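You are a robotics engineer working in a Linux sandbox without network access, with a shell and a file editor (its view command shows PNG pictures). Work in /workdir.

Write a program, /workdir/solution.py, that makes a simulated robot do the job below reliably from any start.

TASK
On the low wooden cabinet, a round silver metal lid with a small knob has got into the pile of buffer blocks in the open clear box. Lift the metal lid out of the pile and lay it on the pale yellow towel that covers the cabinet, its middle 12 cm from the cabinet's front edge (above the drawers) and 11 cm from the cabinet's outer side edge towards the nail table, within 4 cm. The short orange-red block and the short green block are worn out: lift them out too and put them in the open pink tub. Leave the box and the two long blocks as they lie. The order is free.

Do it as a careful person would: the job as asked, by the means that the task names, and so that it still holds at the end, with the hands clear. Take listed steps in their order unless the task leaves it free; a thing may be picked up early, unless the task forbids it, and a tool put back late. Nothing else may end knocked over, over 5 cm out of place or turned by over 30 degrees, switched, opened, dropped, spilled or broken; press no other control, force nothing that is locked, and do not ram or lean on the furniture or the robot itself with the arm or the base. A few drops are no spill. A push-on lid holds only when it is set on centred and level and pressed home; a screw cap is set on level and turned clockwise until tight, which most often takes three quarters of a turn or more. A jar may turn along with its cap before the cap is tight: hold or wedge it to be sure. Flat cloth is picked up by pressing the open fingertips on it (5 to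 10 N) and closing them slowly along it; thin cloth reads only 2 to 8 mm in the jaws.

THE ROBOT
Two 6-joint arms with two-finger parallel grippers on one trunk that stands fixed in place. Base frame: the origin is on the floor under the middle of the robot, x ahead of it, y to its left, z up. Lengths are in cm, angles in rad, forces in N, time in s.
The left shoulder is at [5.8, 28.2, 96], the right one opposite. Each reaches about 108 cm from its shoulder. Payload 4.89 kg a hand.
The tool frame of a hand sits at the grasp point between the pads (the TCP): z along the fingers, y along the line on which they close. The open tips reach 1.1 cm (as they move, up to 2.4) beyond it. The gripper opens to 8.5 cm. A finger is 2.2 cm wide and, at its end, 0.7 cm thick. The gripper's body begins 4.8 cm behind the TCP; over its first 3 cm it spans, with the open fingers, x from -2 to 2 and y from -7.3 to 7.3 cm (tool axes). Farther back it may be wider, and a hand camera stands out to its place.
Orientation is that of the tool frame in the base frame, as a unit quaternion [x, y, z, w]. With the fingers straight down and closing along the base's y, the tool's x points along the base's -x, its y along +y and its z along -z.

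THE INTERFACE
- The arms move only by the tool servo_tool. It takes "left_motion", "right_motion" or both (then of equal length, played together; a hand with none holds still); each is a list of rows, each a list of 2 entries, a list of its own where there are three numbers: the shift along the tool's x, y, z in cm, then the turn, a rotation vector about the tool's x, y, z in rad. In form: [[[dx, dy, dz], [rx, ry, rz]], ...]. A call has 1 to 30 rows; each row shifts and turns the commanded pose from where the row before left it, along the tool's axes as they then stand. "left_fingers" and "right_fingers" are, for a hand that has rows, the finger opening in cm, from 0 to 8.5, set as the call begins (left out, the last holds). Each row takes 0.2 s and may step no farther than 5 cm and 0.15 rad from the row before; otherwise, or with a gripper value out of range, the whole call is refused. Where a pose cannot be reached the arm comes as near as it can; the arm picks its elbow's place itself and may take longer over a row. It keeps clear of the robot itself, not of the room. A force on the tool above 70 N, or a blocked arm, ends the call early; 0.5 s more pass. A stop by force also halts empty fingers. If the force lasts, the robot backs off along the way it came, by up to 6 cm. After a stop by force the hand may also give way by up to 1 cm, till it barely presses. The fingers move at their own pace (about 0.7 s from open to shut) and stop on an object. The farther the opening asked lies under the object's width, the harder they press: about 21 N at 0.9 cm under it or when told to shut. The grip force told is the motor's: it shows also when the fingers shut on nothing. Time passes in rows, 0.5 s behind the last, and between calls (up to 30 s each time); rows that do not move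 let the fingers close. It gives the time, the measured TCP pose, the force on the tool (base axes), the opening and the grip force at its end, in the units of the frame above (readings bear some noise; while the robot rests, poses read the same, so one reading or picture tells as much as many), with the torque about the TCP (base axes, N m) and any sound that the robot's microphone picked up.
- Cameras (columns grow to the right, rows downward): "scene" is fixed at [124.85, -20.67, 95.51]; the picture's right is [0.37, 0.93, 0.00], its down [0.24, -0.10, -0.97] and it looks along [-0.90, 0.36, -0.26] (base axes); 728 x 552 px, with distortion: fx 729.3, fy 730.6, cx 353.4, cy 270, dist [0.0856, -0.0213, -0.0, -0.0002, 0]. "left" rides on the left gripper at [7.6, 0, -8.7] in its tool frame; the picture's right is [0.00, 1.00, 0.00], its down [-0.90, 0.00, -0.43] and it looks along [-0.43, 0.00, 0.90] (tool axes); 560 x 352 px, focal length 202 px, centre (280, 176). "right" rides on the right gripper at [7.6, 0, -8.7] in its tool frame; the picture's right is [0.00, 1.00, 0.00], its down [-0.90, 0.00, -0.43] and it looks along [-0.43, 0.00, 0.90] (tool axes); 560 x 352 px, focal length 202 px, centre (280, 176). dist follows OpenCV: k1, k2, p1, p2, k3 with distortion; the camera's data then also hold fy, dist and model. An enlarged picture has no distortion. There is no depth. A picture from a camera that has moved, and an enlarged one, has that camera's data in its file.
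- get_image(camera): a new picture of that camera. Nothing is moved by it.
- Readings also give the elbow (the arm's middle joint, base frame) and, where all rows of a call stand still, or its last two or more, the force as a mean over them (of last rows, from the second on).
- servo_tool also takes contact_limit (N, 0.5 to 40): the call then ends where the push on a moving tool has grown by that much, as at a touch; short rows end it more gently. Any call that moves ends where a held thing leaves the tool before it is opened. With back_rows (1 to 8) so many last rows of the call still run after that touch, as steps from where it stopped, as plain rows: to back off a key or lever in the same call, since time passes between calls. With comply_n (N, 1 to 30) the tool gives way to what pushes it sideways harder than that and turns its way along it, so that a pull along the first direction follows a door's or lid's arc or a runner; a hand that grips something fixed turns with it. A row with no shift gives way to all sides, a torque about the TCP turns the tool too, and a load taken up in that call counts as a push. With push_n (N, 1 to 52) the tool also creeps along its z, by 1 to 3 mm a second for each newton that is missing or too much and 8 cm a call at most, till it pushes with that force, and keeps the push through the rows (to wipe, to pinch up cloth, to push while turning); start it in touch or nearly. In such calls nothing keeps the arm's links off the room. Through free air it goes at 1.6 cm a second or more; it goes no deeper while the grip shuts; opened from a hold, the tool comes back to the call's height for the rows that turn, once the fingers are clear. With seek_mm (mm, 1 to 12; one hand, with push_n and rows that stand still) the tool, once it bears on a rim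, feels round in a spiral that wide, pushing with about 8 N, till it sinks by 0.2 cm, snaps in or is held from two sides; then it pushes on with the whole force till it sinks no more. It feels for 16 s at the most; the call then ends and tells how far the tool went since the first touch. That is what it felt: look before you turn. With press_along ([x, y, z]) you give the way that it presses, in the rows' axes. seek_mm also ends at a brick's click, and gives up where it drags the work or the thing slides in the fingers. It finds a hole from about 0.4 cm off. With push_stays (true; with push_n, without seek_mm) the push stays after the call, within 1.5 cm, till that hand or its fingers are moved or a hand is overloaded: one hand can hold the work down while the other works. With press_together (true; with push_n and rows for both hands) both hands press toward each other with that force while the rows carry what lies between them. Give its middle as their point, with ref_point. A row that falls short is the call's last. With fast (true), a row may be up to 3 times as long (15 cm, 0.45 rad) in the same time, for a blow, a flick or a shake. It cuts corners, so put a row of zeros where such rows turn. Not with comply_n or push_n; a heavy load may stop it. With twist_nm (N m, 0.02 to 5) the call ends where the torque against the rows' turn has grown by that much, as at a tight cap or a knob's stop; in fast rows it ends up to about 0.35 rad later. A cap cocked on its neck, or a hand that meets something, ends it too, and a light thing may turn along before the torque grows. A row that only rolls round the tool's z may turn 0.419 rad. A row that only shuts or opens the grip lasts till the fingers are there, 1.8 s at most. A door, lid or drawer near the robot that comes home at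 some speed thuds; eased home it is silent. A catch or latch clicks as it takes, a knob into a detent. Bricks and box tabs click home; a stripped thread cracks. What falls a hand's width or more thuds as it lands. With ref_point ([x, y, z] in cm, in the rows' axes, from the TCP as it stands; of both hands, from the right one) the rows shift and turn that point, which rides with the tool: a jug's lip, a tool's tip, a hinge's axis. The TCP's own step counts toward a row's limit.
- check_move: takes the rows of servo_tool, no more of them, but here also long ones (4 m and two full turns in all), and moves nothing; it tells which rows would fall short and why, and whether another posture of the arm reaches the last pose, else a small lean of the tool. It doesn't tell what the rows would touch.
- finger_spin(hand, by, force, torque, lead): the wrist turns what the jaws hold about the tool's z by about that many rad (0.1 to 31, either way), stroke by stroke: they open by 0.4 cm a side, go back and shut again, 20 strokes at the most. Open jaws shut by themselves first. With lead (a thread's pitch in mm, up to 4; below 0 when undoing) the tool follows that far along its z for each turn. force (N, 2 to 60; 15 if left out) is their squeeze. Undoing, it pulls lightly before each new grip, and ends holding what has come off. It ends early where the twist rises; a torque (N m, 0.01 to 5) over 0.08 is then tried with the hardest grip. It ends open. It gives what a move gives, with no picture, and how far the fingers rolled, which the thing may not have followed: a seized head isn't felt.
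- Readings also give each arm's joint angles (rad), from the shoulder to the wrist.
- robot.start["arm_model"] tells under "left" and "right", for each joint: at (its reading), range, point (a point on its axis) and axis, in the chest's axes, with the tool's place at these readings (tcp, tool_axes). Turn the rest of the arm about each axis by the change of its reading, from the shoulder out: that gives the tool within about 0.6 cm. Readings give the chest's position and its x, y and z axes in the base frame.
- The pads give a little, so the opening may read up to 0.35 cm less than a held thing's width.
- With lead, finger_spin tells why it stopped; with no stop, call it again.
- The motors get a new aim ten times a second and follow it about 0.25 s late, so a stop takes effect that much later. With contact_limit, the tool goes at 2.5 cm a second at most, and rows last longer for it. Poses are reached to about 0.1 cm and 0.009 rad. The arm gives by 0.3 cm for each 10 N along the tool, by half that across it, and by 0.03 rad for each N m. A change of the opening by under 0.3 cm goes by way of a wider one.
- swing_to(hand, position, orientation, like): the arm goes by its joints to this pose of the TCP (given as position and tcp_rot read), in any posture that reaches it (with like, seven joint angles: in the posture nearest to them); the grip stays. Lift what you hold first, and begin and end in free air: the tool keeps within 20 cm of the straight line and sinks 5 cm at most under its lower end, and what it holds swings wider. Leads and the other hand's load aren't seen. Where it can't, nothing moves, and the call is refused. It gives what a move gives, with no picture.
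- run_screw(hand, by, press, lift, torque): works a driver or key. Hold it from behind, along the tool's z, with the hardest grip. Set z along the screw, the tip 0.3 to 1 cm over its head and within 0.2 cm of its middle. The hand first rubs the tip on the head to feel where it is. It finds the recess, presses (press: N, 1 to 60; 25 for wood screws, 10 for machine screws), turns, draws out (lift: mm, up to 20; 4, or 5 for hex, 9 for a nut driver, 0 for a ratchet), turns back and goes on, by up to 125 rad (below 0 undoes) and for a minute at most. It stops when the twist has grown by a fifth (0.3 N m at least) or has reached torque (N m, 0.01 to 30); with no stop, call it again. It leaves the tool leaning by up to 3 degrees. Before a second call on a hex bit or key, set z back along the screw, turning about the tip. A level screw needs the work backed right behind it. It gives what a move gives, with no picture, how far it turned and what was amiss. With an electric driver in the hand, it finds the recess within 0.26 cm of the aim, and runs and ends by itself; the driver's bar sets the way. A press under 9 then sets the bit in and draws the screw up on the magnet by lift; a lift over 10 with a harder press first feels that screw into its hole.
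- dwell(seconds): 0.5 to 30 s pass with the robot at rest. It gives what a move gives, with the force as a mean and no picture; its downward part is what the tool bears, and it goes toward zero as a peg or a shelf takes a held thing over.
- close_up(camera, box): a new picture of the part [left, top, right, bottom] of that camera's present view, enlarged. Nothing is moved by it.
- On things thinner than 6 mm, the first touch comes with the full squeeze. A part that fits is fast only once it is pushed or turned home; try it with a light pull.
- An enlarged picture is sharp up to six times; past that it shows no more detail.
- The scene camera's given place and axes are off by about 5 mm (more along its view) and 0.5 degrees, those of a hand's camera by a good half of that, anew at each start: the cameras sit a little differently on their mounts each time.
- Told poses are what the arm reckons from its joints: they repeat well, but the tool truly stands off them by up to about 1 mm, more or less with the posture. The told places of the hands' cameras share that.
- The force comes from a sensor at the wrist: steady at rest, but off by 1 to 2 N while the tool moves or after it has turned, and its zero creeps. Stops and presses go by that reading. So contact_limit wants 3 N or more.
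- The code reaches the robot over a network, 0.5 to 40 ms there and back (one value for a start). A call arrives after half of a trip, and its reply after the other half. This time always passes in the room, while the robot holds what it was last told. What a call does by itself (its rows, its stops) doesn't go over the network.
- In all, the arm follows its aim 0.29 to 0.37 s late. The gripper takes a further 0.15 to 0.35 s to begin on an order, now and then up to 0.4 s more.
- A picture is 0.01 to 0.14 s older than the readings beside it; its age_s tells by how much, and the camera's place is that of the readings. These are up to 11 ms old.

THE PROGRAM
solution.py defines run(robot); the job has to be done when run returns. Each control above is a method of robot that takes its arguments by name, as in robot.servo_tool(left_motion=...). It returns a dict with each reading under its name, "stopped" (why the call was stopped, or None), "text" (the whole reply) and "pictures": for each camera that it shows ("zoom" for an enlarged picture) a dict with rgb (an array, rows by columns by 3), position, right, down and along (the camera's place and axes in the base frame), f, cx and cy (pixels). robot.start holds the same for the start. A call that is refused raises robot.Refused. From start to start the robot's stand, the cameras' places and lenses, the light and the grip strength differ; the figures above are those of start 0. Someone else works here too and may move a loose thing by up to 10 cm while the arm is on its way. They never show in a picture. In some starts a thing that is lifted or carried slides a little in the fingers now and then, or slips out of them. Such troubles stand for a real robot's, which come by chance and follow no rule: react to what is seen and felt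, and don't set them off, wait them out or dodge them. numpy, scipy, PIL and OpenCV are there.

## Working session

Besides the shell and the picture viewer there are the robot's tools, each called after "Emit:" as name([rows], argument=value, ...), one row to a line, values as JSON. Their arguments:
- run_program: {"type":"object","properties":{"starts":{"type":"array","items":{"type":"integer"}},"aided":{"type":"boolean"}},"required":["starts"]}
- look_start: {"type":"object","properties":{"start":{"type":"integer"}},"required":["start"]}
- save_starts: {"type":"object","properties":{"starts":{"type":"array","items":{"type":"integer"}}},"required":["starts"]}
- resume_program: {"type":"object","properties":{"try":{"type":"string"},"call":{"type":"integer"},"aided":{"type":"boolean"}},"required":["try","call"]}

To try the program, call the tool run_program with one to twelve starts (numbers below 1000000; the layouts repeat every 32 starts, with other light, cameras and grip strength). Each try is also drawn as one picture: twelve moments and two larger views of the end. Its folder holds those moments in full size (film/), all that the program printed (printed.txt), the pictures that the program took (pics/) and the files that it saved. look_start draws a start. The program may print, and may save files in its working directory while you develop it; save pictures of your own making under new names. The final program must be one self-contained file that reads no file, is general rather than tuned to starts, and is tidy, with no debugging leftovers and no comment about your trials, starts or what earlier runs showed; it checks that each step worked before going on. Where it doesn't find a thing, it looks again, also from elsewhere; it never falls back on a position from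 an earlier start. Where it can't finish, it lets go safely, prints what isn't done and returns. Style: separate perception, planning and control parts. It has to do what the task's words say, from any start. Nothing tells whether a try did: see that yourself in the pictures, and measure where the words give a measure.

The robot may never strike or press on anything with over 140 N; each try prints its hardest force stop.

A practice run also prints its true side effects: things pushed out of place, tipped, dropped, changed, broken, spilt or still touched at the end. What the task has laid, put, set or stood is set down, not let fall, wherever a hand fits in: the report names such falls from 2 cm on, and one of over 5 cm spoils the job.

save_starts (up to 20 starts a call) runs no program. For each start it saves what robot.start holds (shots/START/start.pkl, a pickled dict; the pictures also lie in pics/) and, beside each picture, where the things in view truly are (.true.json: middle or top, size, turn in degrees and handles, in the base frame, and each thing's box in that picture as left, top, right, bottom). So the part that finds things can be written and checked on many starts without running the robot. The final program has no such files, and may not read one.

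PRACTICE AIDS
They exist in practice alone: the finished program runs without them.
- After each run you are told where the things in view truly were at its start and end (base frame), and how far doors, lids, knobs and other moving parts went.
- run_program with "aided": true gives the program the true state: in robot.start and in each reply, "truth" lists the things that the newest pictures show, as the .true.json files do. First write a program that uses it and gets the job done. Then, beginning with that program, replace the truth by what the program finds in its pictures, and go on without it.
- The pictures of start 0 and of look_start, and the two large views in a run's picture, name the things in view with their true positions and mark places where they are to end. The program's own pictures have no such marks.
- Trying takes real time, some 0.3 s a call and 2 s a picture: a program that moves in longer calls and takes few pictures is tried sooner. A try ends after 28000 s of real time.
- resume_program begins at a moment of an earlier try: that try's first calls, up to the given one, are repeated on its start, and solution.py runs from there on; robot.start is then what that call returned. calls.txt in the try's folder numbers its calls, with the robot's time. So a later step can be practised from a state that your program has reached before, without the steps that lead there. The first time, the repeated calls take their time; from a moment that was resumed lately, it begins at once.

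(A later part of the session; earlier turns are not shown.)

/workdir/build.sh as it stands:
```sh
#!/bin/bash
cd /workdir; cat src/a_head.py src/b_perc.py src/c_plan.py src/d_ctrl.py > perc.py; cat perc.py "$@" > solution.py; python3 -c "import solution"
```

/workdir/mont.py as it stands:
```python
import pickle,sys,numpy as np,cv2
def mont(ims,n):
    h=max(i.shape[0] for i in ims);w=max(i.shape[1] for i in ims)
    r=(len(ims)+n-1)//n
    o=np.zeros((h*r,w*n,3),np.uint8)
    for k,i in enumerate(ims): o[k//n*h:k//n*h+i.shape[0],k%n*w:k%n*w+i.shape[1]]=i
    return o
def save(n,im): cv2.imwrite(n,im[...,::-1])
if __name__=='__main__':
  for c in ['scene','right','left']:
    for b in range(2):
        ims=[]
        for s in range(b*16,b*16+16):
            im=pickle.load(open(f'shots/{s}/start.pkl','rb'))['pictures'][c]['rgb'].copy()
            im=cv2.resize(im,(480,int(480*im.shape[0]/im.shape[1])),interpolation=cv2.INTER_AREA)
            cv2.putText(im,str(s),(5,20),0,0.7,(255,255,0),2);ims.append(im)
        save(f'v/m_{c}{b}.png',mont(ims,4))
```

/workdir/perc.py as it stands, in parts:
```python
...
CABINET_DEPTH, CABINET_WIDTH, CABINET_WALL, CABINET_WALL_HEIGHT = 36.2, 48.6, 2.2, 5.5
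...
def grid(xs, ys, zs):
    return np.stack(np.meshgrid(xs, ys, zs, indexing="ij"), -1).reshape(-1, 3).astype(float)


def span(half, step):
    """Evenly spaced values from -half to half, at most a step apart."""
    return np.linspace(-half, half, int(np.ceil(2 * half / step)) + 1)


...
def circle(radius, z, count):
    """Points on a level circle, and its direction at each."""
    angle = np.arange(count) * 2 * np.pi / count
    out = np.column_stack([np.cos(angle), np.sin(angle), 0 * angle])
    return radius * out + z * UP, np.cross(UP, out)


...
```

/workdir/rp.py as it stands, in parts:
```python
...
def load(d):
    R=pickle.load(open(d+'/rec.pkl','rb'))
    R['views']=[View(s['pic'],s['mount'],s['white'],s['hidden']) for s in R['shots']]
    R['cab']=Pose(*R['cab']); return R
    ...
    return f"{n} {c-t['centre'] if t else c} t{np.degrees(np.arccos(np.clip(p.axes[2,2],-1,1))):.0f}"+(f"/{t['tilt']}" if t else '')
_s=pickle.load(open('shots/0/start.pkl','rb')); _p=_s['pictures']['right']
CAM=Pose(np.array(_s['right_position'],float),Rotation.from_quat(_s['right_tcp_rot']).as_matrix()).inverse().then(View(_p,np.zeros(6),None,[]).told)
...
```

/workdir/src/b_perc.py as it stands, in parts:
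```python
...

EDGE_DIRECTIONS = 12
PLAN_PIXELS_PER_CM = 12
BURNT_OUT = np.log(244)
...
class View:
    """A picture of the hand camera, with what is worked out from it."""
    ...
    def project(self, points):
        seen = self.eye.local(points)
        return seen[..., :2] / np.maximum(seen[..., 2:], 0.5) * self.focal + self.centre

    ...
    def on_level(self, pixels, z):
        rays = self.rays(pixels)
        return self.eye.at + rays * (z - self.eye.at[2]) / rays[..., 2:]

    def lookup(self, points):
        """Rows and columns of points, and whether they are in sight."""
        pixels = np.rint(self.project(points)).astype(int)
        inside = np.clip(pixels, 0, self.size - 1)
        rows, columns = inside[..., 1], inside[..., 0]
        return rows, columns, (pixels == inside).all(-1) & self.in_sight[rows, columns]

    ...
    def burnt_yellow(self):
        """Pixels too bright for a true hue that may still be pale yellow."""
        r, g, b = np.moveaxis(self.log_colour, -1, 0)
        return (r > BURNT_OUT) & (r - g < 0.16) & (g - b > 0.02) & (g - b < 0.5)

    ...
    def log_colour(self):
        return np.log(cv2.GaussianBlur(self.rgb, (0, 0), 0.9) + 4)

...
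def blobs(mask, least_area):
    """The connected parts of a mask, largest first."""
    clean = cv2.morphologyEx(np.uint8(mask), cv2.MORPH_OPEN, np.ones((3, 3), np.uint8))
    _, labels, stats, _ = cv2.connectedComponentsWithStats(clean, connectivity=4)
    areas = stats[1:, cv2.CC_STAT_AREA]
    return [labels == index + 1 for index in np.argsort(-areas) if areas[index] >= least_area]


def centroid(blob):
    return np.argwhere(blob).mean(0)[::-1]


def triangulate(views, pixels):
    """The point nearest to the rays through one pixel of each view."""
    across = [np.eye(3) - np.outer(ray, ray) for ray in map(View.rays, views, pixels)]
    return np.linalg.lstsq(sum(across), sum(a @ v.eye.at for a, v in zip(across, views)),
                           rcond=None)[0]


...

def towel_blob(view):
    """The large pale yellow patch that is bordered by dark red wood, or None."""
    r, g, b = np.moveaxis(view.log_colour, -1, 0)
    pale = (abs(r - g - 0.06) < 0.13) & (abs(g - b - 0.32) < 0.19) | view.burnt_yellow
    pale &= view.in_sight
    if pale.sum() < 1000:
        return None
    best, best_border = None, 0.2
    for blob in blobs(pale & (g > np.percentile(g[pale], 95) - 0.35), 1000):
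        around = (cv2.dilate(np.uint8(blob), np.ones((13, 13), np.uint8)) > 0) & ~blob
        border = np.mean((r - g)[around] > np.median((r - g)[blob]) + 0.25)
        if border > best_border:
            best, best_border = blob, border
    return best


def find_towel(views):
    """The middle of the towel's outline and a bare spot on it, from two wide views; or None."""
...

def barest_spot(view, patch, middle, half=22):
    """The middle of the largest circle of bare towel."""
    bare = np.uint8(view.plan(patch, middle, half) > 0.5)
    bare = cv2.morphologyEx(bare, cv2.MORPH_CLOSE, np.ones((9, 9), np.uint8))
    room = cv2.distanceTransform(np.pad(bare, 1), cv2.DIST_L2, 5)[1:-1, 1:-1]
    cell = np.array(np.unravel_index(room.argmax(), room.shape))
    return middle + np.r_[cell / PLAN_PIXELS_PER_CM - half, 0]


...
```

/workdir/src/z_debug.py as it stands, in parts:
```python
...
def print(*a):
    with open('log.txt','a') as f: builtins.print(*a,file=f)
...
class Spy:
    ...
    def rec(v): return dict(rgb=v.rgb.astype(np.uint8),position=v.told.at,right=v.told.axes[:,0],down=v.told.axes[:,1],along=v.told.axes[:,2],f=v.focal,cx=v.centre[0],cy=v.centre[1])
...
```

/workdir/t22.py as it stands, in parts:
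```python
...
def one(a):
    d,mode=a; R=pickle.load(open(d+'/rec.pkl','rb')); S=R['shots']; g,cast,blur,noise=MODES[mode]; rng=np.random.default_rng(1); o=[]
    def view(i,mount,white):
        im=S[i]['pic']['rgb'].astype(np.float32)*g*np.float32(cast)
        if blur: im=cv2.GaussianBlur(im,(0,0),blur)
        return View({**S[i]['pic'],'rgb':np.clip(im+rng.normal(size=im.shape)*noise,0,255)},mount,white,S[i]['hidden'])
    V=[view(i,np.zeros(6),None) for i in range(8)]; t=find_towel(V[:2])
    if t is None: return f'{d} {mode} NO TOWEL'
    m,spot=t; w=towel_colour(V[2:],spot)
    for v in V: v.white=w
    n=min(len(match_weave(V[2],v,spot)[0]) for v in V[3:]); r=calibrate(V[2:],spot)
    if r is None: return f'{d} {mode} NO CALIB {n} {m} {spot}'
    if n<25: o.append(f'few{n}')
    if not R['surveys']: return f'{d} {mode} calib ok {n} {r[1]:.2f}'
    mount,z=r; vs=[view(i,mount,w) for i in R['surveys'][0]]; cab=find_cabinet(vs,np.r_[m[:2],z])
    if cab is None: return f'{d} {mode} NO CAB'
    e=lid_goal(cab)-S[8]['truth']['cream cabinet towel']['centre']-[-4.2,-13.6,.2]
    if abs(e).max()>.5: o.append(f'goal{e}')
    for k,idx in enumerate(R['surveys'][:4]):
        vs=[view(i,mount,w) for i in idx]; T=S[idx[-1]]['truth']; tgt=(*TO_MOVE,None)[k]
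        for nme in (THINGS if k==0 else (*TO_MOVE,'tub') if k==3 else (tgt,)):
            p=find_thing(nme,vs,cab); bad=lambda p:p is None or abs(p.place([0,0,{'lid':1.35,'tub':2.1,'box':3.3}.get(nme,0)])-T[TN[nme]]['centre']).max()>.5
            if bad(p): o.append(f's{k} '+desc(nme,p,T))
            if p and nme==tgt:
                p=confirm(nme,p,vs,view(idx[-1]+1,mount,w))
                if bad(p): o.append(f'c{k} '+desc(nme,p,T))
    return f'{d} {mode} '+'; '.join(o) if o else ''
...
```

```bash
cd /workdir && cat > t24.py <<'E'
from rp import *
ims=[]
for d,g in (('runs/019_start79',1.0),('runs/019_start79',1.3),('runs/019_start20',1.0),('runs/019_start20',1.3)):
    R=pickle.load(open(d+'/rec.pkl','rb')); S=R['shots']
    V=[View({**S[i]['pic'],'rgb':np.clip(S[i]['pic']['rgb']*np.float32(g),0,255)},np.zeros(6),None,S[i]['hidden']) for i in range(2)]
    t=find_towel(V); print(d,g,t)
    im=V[0].rgb.astype(np.uint8).copy(); b=towel_blob(V[0])
    cs,_=cv2.findContours(np.uint8(b),cv2.RETR_LIST,cv2.CHAIN_APPROX_NONE); cv2.drawContours(im,cs,-1,(0,0,255),1)
    if t is not None: cv2.circle(im,tuple(np.rint(V[0].project(t[1])).astype(int).tolist()),4,(255,0,0),-1)
    ims.append(im)
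from PIL import Image
Image.fromarray(np.vstack([np.hstack(ims[:2]),np.hstack(ims[2:])])).save('m_bright.png')
E
python3 t24.py; python3 t22.py plain,bright,dark runs/019_*
```

```text
runs/019_start79 1.0 (array([63.63, -9.03, 60.12]), array([ 68.63, -19.62,  60.12]))
runs/019_start79 1.3 (array([63.97, -8.77, 60.12]), array([73.72, -0.36, 60.12]))
runs/019_start20 1.0 (array([73.59,  0.58, 60.68]), array([ 76.93, -10.5 ,  60.68]))
runs/019_start20 1.3 None
019_start20 bright NO TOWEL
019_start79 bright NO CALIB 0 [63.97 -8.77 60.12] [73.72 -0.36 60.12]
019_start20 dark NO CALIB 0 [ 163.    -12.49 -116.89] [ 175.08   -9.99 -116.89]
12 checked
```

View /workdir/m_bright.png

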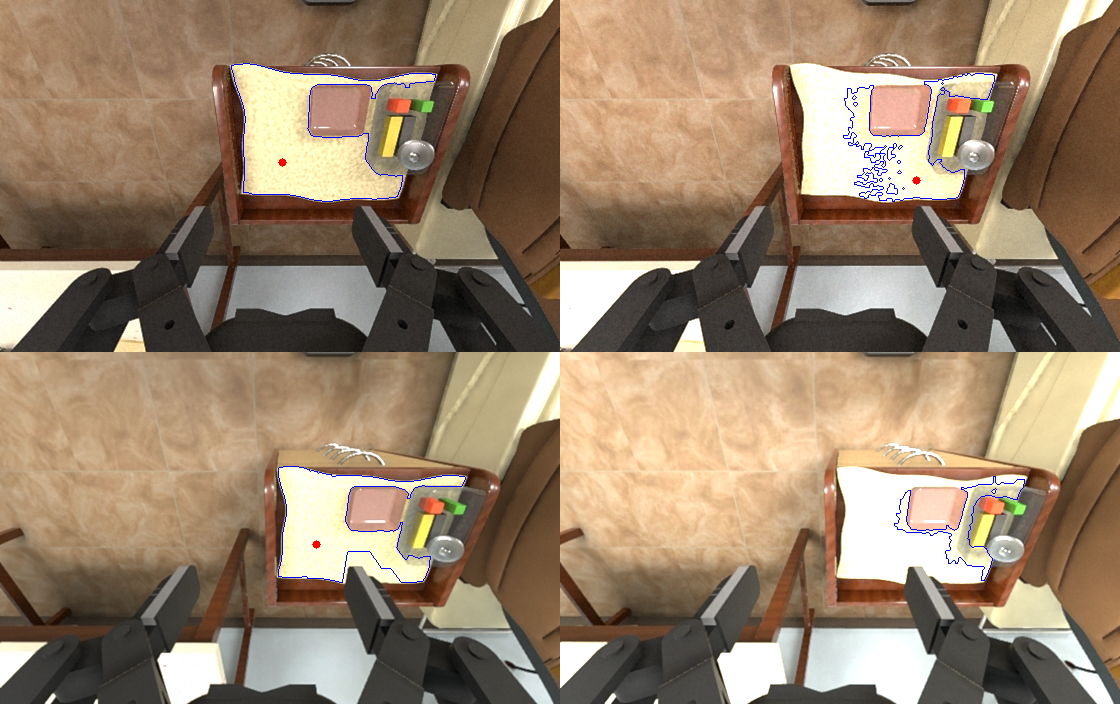

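```bash
cd /workdir && cp -r src src_bak_019 && python3 - <<'E'
import re
p='src/b_perc.py'; s=open(p).read()
a=s.index('def towel_blob(view):'); b=s.index('def barest_spot(')
new='''def towel_patches(view):
    """The large pale yellow patches that are bordered by dark red wood, most bordered first."""
    r, g, b = np.moveaxis(view.log_colour, -1, 0)
    pale = (abs(r - g - 0.06) < 0.13) & (abs(g - b - 0.32) < 0.19) | view.burnt_yellow
    pale &= view.in_sight
    if pale.sum() < 1000:
        return []

    def border(blob):
        around = (cv2.dilate(np.uint8(blob), np.ones((13, 13), np.uint8)) > 0) & ~blob
        return np.mean((r - g)[around] > np.median((r - g)[blob]) + 0.25)

    patches = blobs(pale & (g > np.percentile(g[pale], 95) - 0.35), 1000)
    return sorted((patch for patch in patches if border(patch) > 0.2), key=border, reverse=True)


def common_middle(views, patches):
    """The middle of the level sheet that a patch in each of two views shows; None if they
    do not show the same one, or it is too large or too small to be the cabinet's towel."""
    pixels = np.argwhere(patches[0])[::3, ::-1]

    def mismatch(z):
        rows, columns, seen = views[1].lookup(views[0].on_level(pixels, z))
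        return np.mean(seen & ~patches[1][rows, columns]) + 0.2 * np.mean(~seen)

    rough = triangulate(views, [centroid(patch) for patch in patches])
    z = min(rough[2] + span(12, 0.2), key=mismatch)
    points = np.concatenate([view.on_level(np.argwhere(patch)[:, ::-1], z)
                             for view, patch in zip(views, patches)])
    low, high = np.percentile(points, [0.5, 99.5], axis=0)
    shares = (high - low)[:2] / [CABINET_DEPTH, CABINET_WIDTH]
    DBG.append((round(mismatch(z), 3), shares.round(2), round(z, 1)))
    return (low + high) / 2 if mismatch(z) < 0.17 and (abs(shares - 0.9) < 0.35).all() else None


def find_towel(views):
    """The middle of the towel's outline and a bare spot on it, from two wide views; or None."""
    for patches in product(*map(towel_patches, views)):
        middle = common_middle(views, patches)
        if middle is not None:
            return middle, barest_spot(views[0], patches[0], middle)
    return None


'''
s=s[:a]+new+s[b:]
s=s.replace("(g - b > 0.02) & (g - b < 0.5)","(g - b > -0.02) & (g - b < 0.5)")
s=s.replace("EDGE_DIRECTIONS = 12\n","DBG = []\nEDGE_DIRECTIONS = 12\n")
open(p,'w').write(s)
E
./build.sh src/z_debug.py
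cat > t25.py <<'E'
from rp import *
import perc
from t22 import MODES
MODES={**MODES,'b15':(1.5,(1,1,1),0,0)}
rows=[]
for d in sorted(glob.glob('runs/01[3-9]*'))+sorted(glob.glob('runs/009*')):
    try: R=pickle.load(open(d+'/rec.pkl','rb'))
    except Exception: continue
    S=R['shots']
    ref=None
    for mode,(g,cast,blur,noise) in MODES.items():
        rng=np.random.default_rng(1); V=[]
        for i in range(2):
            im=S[i]['pic']['rgb'].astype(np.float32)*g*np.float32(cast)
            if blur: im=cv2.GaussianBlur(im,(0,0),blur)
            V.append(View({**S[i]['pic'],'rgb':np.clip(im+rng.normal(size=im.shape)*noise,0,255)},np.zeros(6),None,S[i]['hidden']))
        perc.DBG.clear(); t=find_towel(V)
        if mode=='plain': ref=t
        if t is None or len(perc.DBG)>1 or abs(t[0]-ref[0]).max()>2.5: print(d,mode,t,perc.DBG)
        if t is not None: rows.append([perc.DBG[-1][0],*perc.DBG[-1][1],perc.DBG[-1][2],*(t[1]-t[0])[:2]])
rows=np.array(rows); print(len(rows)); print(np.percentile(rows,[0,5,50,95,100],axis=0))
E
python3 t25.py
```

```text
runs/013_start59 cold None []
runs/013_start68 bright (array([73.65,  1.11, 60.48]), array([ 77.06, -10.06,  60.48])) [(np.float64(0.2), array([0.07, 0.5 ]), np.float64(109.0)), (np.float64(0.049), array([0.87, 0.83]), np.float64(60.5))]
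runs/013_start68 warm (array([73.83,  1.16, 60.11]), array([77.25, -9.84, 60.11])) [(np.float64(0.2), array([0.07, 0.49]), np.float64(109.0)), (np.float64(0.049), array([0.88, 0.83]), np.float64(60.1))]
runs/014_start7 cold None []
runs/015_start12 plain (array([73.4 ,  0.58, 60.21]), array([ 77.56, -10.17,  60.21])) [(np.float64(0.2), array([0.08, 0.5 ]), np.float64(109.3)), (np.float64(0.046), array([0.87, 0.83]), np.float64(60.2))]
runs/015_start12 warm (array([73.55,  0.6 , 59.97]), array([77.8 , -9.98, 59.97])) [(np.float64(0.2), array([0.08, 0.5 ]), np.float64(109.2)), (np.float64(0.052), array([0.87, 0.83]), np.float64(60.0))]
runs/016_start12 plain (array([73.52,  0.63, 60.05]), array([ 77.77, -10.04,  60.05])) [(np.float64(0.2), array([0.08, 0.5 ]), np.float64(109.3)), (np.float64(0.041), array([0.87, 0.83]), np.float64(60.1))]
runs/016_start12 warm (array([73.7 ,  0.67, 59.69]), array([77.95, -9.91, 59.69])) [(np.float64(0.2), array([0.07, 0.5 ]), np.float64(109.2)), (np.float64(0.05), array([0.88, 0.83]), np.float64(59.7))]
runs/017_start12 plain (array([73.6 ,  0.65, 59.87]), array([ 77.85, -10.02,  59.87])) [(np.float64(0.2), array([0.08, 0.5 ]), np.float64(109.2)), (np.float64(0.04), array([0.87, 0.83]), np.float64(59.9))]
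runs/017_start12 warm (array([73.58,  0.62, 59.91]), array([77.83, -9.97, 59.91])) [(np.float64(0.2), array([0.08, 0.5 ]), np.float64(109.2)), (np.float64(0.049), array([0.87, 0.83]), np.float64(59.9))]
runs/017_start76 warm (array([73.63,  1.18, 60.14]), array([77.05, -9.82, 60.14])) [(np.float64(0.2), array([0.08, 0.5 ]), np.float64(109.4)), (np.float64(0.055), array([0.88, 0.83]), np.float64(60.1))]
runs/019_start20 bright None [(np.float64(0.263), array([1.3 , 0.85]), np.float64(60.4))]
runs/019_start20 dark (array([73.91,  0.75, 60.77]), array([85.16, 17.09, 60.77])) [(np.float64(0.578), array([4.23, 4.09]), np.float64(-116.9)), (np.float64(0.139), array([0.84, 0.84]), np.float64(60.8))]
runs/019_start20 b15 None [(np.float64(0.242), array([1.4 , 0.97]), np.float64(9.5)), (np.float64(0.004), array([0.43, 0.54]), np.float64(92.7))]
runs/009_start52 bright (array([73.51,  1.22, 60.46]), array([77.01, -9.69, 60.46])) [(np.float64(0.2), array([0.07, 0.5 ]), np.float64(109.1)), (np.float64(0.058), array([0.87, 0.83]), np.float64(60.5))]
runs/009_start52 warm (array([73.54,  1.18, 60.4 ]), array([77.04, -9.65, 60.4 ])) [(np.float64(0.2), array([0.07, 0.5 ]), np.float64(109.1)), (np.float64(0.064), array([0.87, 0.83]), np.float64(60.4))]
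runs/009_start59 cold None []
395
[[  0.02   0.84   0.82  58.9    3.   -11.17]
 [  0.03   0.86   0.83  59.7    3.42 -11.  ]
 [  0.05   0.87   0.83  60.3    4.92 -10.58]
 [  0.07   0.88   0.85  61.     5.25 -10.25]
 [  0.16   0.96   0.86  61.4   11.25  16.33]]
```

```bash
cd /workdir && cat > t26.py <<'E'
from rp import *
import json
rows=[]
for d in sorted(glob.glob('shots/*'),key=lambda s:int(s.split('/')[1])):
    s=pickle.load(open(d+'/start.pkl','rb'))
    tj=glob.glob(d+'/pics/*scene*.true.json')[0]; T=json.load(open(tj))
    T=T if isinstance(T,list) else T.get('things',T)
    tw=[t for t in T if 'cabinet towel' in t['name']]
    if not tw: continue
    c=np.array(tw[0]['centre'])+[3,-12,0.2]
    for cam in ('right','left'):
        v=View(s['pictures'][cam],np.zeros(6),None,[])
        r,cc,seen=v.lookup(c+grid(span(4,.5),span(4,.5),[0]))
        col=v.log_colour[r,cc]; col=col[seen&(col[:,1]>np.log(120))]
        if len(col)>100: m=np.median(col,0); rows.append([int(d.split('/')[1]),m[0]-m[1],m[1]-m[2],np.exp(m[0])-4])
rows=np.array(rows); print(len(rows)); print(np.percentile(rows[:,1:],[0,2,10,50,90,98,100],axis=0)); print(rows[np.argsort(rows[:,2])[:8]])
E
python3 t26.py
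```

```text
100
[[ -0.02   0.18 152.19]
 [ -0.     0.21 162.22]
 [  0.01   0.23 173.77]
 [  0.05   0.27 200.01]
 [  0.1    0.32 243.91]
 [  0.12   0.35 253.16]
 [  0.13   0.39 254.63]]
[[ 20.    -0.     0.18 254.63]
 [ 19.    -0.02   0.19 199.69]
 [202.     0.03   0.21 208.29]
 [  7.     0.02   0.22 178.22]
 [  5.     0.03   0.22 180.34]
 [  3.     0.04   0.22 177.46]
 [  5.     0.03   0.22 191.81]
 [ 29.     0.02   0.22 184.9 ]]
```

```bash
cd /workdir && sed -i 's/(abs(r - g - 0.06) < 0.13) \& (abs(g - b - 0.32) < 0.19)/(abs(r - g - 0.05) < 0.14) \& (abs(g - b - 0.28) < 0.21)/' src/b_perc.py && grep -n "0.28) < 0.21" src/b_perc.py && ./build.sh src/z_debug.py && python3 t25.py | cut -c1-200
```

```text
138:    pale = (abs(r - g - 0.05) < 0.14) & (abs(g - b - 0.28) < 0.21) | view.burnt_yellow
runs/013_start68 plain (array([73.86,  1.22, 60.06]), array([77.19, -9.94, 60.06])) [(np.float64(0.2), array([0.07, 0.5 ]), np.float64(109.1)), (np.float64(0.048), array([0.88, 0.84]), np.float64(60.1
runs/013_start68 bright (array([73.65,  1.11, 60.48]), array([ 77.06, -10.06,  60.48])) [(np.float64(0.2), array([0.07, 0.5 ]), np.float64(109.0)), (np.float64(0.045), array([0.87, 0.83]), np.float64(
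runs/013_start68 warm (array([73.73,  1.1 , 60.31]), array([77.15, -9.9 , 60.31])) [(np.float64(0.2), array([0.07, 0.49]), np.float64(109.0)), (np.float64(0.049), array([0.87, 0.83]), np.float64(60.3)
runs/015_start12 plain (array([73.4 ,  0.58, 60.21]), array([ 77.56, -10.17,  60.21])) [(np.float64(0.2), array([0.08, 0.5 ]), np.float64(109.3)), (np.float64(0.046), array([0.87, 0.83]), np.float64(6
runs/015_start12 warm (array([73.56,  0.61, 59.96]), array([77.81, -9.97, 59.96])) [(np.float64(0.2), array([0.08, 0.5 ]), np.float64(109.2)), (np.float64(0.053), array([0.87, 0.83]), np.float64(60.0)
runs/016_start12 plain (array([73.51,  0.62, 60.06]), array([ 77.68, -10.13,  60.06])) [(np.float64(0.2), array([0.08, 0.5 ]), np.float64(109.3)), (np.float64(0.042), array([0.87, 0.83]), np.float64(6
runs/016_start12 warm (array([73.63,  0.65, 59.83]), array([ 77.96, -10.02,  59.83])) [(np.float64(0.2), array([0.07, 0.5 ]), np.float64(109.2)), (np.float64(0.048), array([0.87, 0.83]), np.float64(59
runs/017_start12 plain (array([73.59,  0.64, 59.88]), array([ 77.84, -10.02,  59.88])) [(np.float64(0.2), array([0.08, 0.5 ]), np.float64(109.2)), (np.float64(0.041), array([0.87, 0.83]), np.float64(5
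runs/017_start12 warm (array([73.48,  0.56, 60.11]), array([77.73, -9.94, 60.11])) [(np.float64(0.2), array([0.08, 0.5 ]), np.float64(109.2)), (np.float64(0.049), array([0.87, 0.82]), np.float64(60.1)
runs/017_start76 plain (array([73.38,  1.08, 60.58]), array([76.63, -9.92, 60.58])) [(np.float64(0.2), array([0.08, 0.5 ]), np.float64(109.4)), (np.float64(0.046), array([0.87, 0.83]), np.float64(60.6
runs/017_start76 warm (array([73.47,  1.04, 60.4 ]), array([76.81, -9.96, 60.4 ])) [(np.float64(0.2), array([0.08, 0.5 ]), np.float64(109.4)), (np.float64(0.051), array([0.87, 0.83]), np.float64(60.4)
runs/019_start20 bright None [(np.float64(0.229), array([1.37, 0.85]), np.float64(60.4))]
runs/019_start20 b15 None [(np.float64(0.241), array([1.42, 0.98]), np.float64(8.1)), (np.float64(0.003), array([0.43, 0.54]), np.float64(92.7))]
runs/009_start52 plain (array([73.52,  1.23, 60.43]), array([77.02, -9.69, 60.43])) [(np.float64(0.2), array([0.07, 0.5 ]), np.float64(109.1)), (np.float64(0.058), array([0.87, 0.83]), np.float64(60.4
runs/009_start52 bright (array([73.59,  1.27, 60.3 ]), array([77.09, -9.73, 60.3 ])) [(np.float64(0.2), array([0.07, 0.5 ]), np.float64(109.1)), (np.float64(0.06), array([0.88, 0.84]), np.float64(60.3
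runs/009_start52 warm (array([73.35,  1.15, 60.78]), array([76.85, -9.68, 60.78])) [(np.float64(0.2), array([0.07, 0.5 ]), np.float64(109.1)), (np.float64(0.062), array([0.87, 0.82]), np.float64(60.8)
runs/009_start52 blur (array([73.66,  1.29, 60.15]), array([77.33, -9.54, 60.15])) [(np.float64(0.2), array([0.07, 0.5 ]), np.float64(109.0)), (np.float64(0.053), array([0.88, 0.83]), np.float64(60.2)
398
[[  0.02   0.86   0.82  59.3    3.   -11.17]
 [  0.03   0.86   0.83  59.7    3.42 -11.  ]
 [  0.05   0.87   0.83  60.3    5.   -10.58]
 [  0.07   0.88   0.85  61.02   5.25 -10.25]
 [  0.15   0.97   0.85  61.6    5.58  -9.83]]
```

```bash
cd /workdir && sed -i '/DBG/d' src/b_perc.py && ./build.sh src/z_debug.py && time python3 t22.py plain,bright,dark,cold,warm runs/019_* runs/013_start59 runs/013_start68 runs/017_start76
```

```text
019_start20 bright NO TOWEL
019_start79 bright few20
35 checked
real	4m14.094s
user	7m17.853s
sys	0m2.668s
```

```bash
cd /workdir && ./build.sh && awk 'length>100{print FILENAME": "FNR}' solution.py; wc -l solution.py; python3 - <<'E'
import ast,re,collections
src=open('solution.py').read(); tree=ast.parse(src)
names=collections.Counter(re.findall(r'[A-Za-z_]\w*',src))
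defs=[]
for n in ast.walk(tree):
    if isinstance(n,(ast.FunctionDef,ast.ClassDef)): defs.append(n.name)
    if isinstance(n,ast.Name) and isinstance(n.ctx,ast.Store): defs.append(n.id)
    if isinstance(n,ast.alias): defs.append((n.asname or n.name))
    if isinstance(n,ast.arg): defs.append(n.arg)
print('used once:',[d for d in set(defs) if names[d]<2])
for f in ast.walk(tree):
    if isinstance(f,ast.FunctionDef):
        st={n.id for n in ast.walk(f) if isinstance(n,ast.Name) and isinstance(n.ctx,ast.Store)}|{a.arg for a in f.args.args}
        ld={n.id for n in ast.walk(f) if isinstance(n,ast.Name) and isinstance(n.ctx,ast.Load)}
        if st-ld-{'_','self'}: print(f.name,st-ld-{'_','self'})
E
grep -n -i -E "open\(|pickle|truth|debug|trial|start [0-9]|imwrite|save" solution.py; grep -n "#" solution.py | grep -v -e "====" -e "----"; tail -20 solution.py
```

```text
1438 solution.py
used once: []
19:# The task and the sizes of things
40:# Geometry
166:# Perception
173:# Tests on log(R/G), log(G/B) and log brightness, each taken relative to the towel's.
454:        # A flat thing seen edge on would fit any straight edge.
709:# Planning
712:AMPLE_ROOM = 0.6        # more clearance than this earns a plan nothing
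713:SCANT_ROOM = 0.3        # with less clearance than this a touch is likely
714:LEAST_ROOM = -0.25      # loose things may be brushed by this much when there is no other way
716:WRIST_YAW = 125         # degrees either way
1035:# Control
1133:# The job
1138:# Pairs of places before the robot from which the hand searches for the cabinet.
1140:# Hand angles, distance from the towel and sideways shift of the calibrating views.
1144:# Places of the TCP in the cabinet's frame, and the hand's yaw: the usual round, then others.
1177:            # What has merely fallen into its place is taken up and set down properly.
1392:        # The towel lies loose, so nothing is pushed down on it.
        """Set down whatever is still held, and take the hand up out of everything."""
        self.put_aside()
        if "cabinet" in self.scene and self.arm.pose.at[2] < self.scene["cabinet"].at[2] + 17:
            out = stand_off(self.arm.pose, clear_height(self.scene) - 2)
            high = out.at_height(max(out.at[2], self.scene["cabinet"].at[2] + 18))
            self.arm.move(out, high, step=CARRYING_STEP)


def run(robot):
    job = Job(robot)
    for step in (job.work, job.withdraw):
        try:
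            step()
        except (Stuck, robot.Refused) as trouble:
            print(f"cannot go on: {trouble}")
    for name in job.remaining():
        place = "at its place on the towel" if name == "lid" else "in the pink tub"
        print(f"not done: {LABELS[name]} was not seen {place}")
    if not job.remaining():
        print("done: the lid lies at its place on the towel and both short blocks are in the tub")
```

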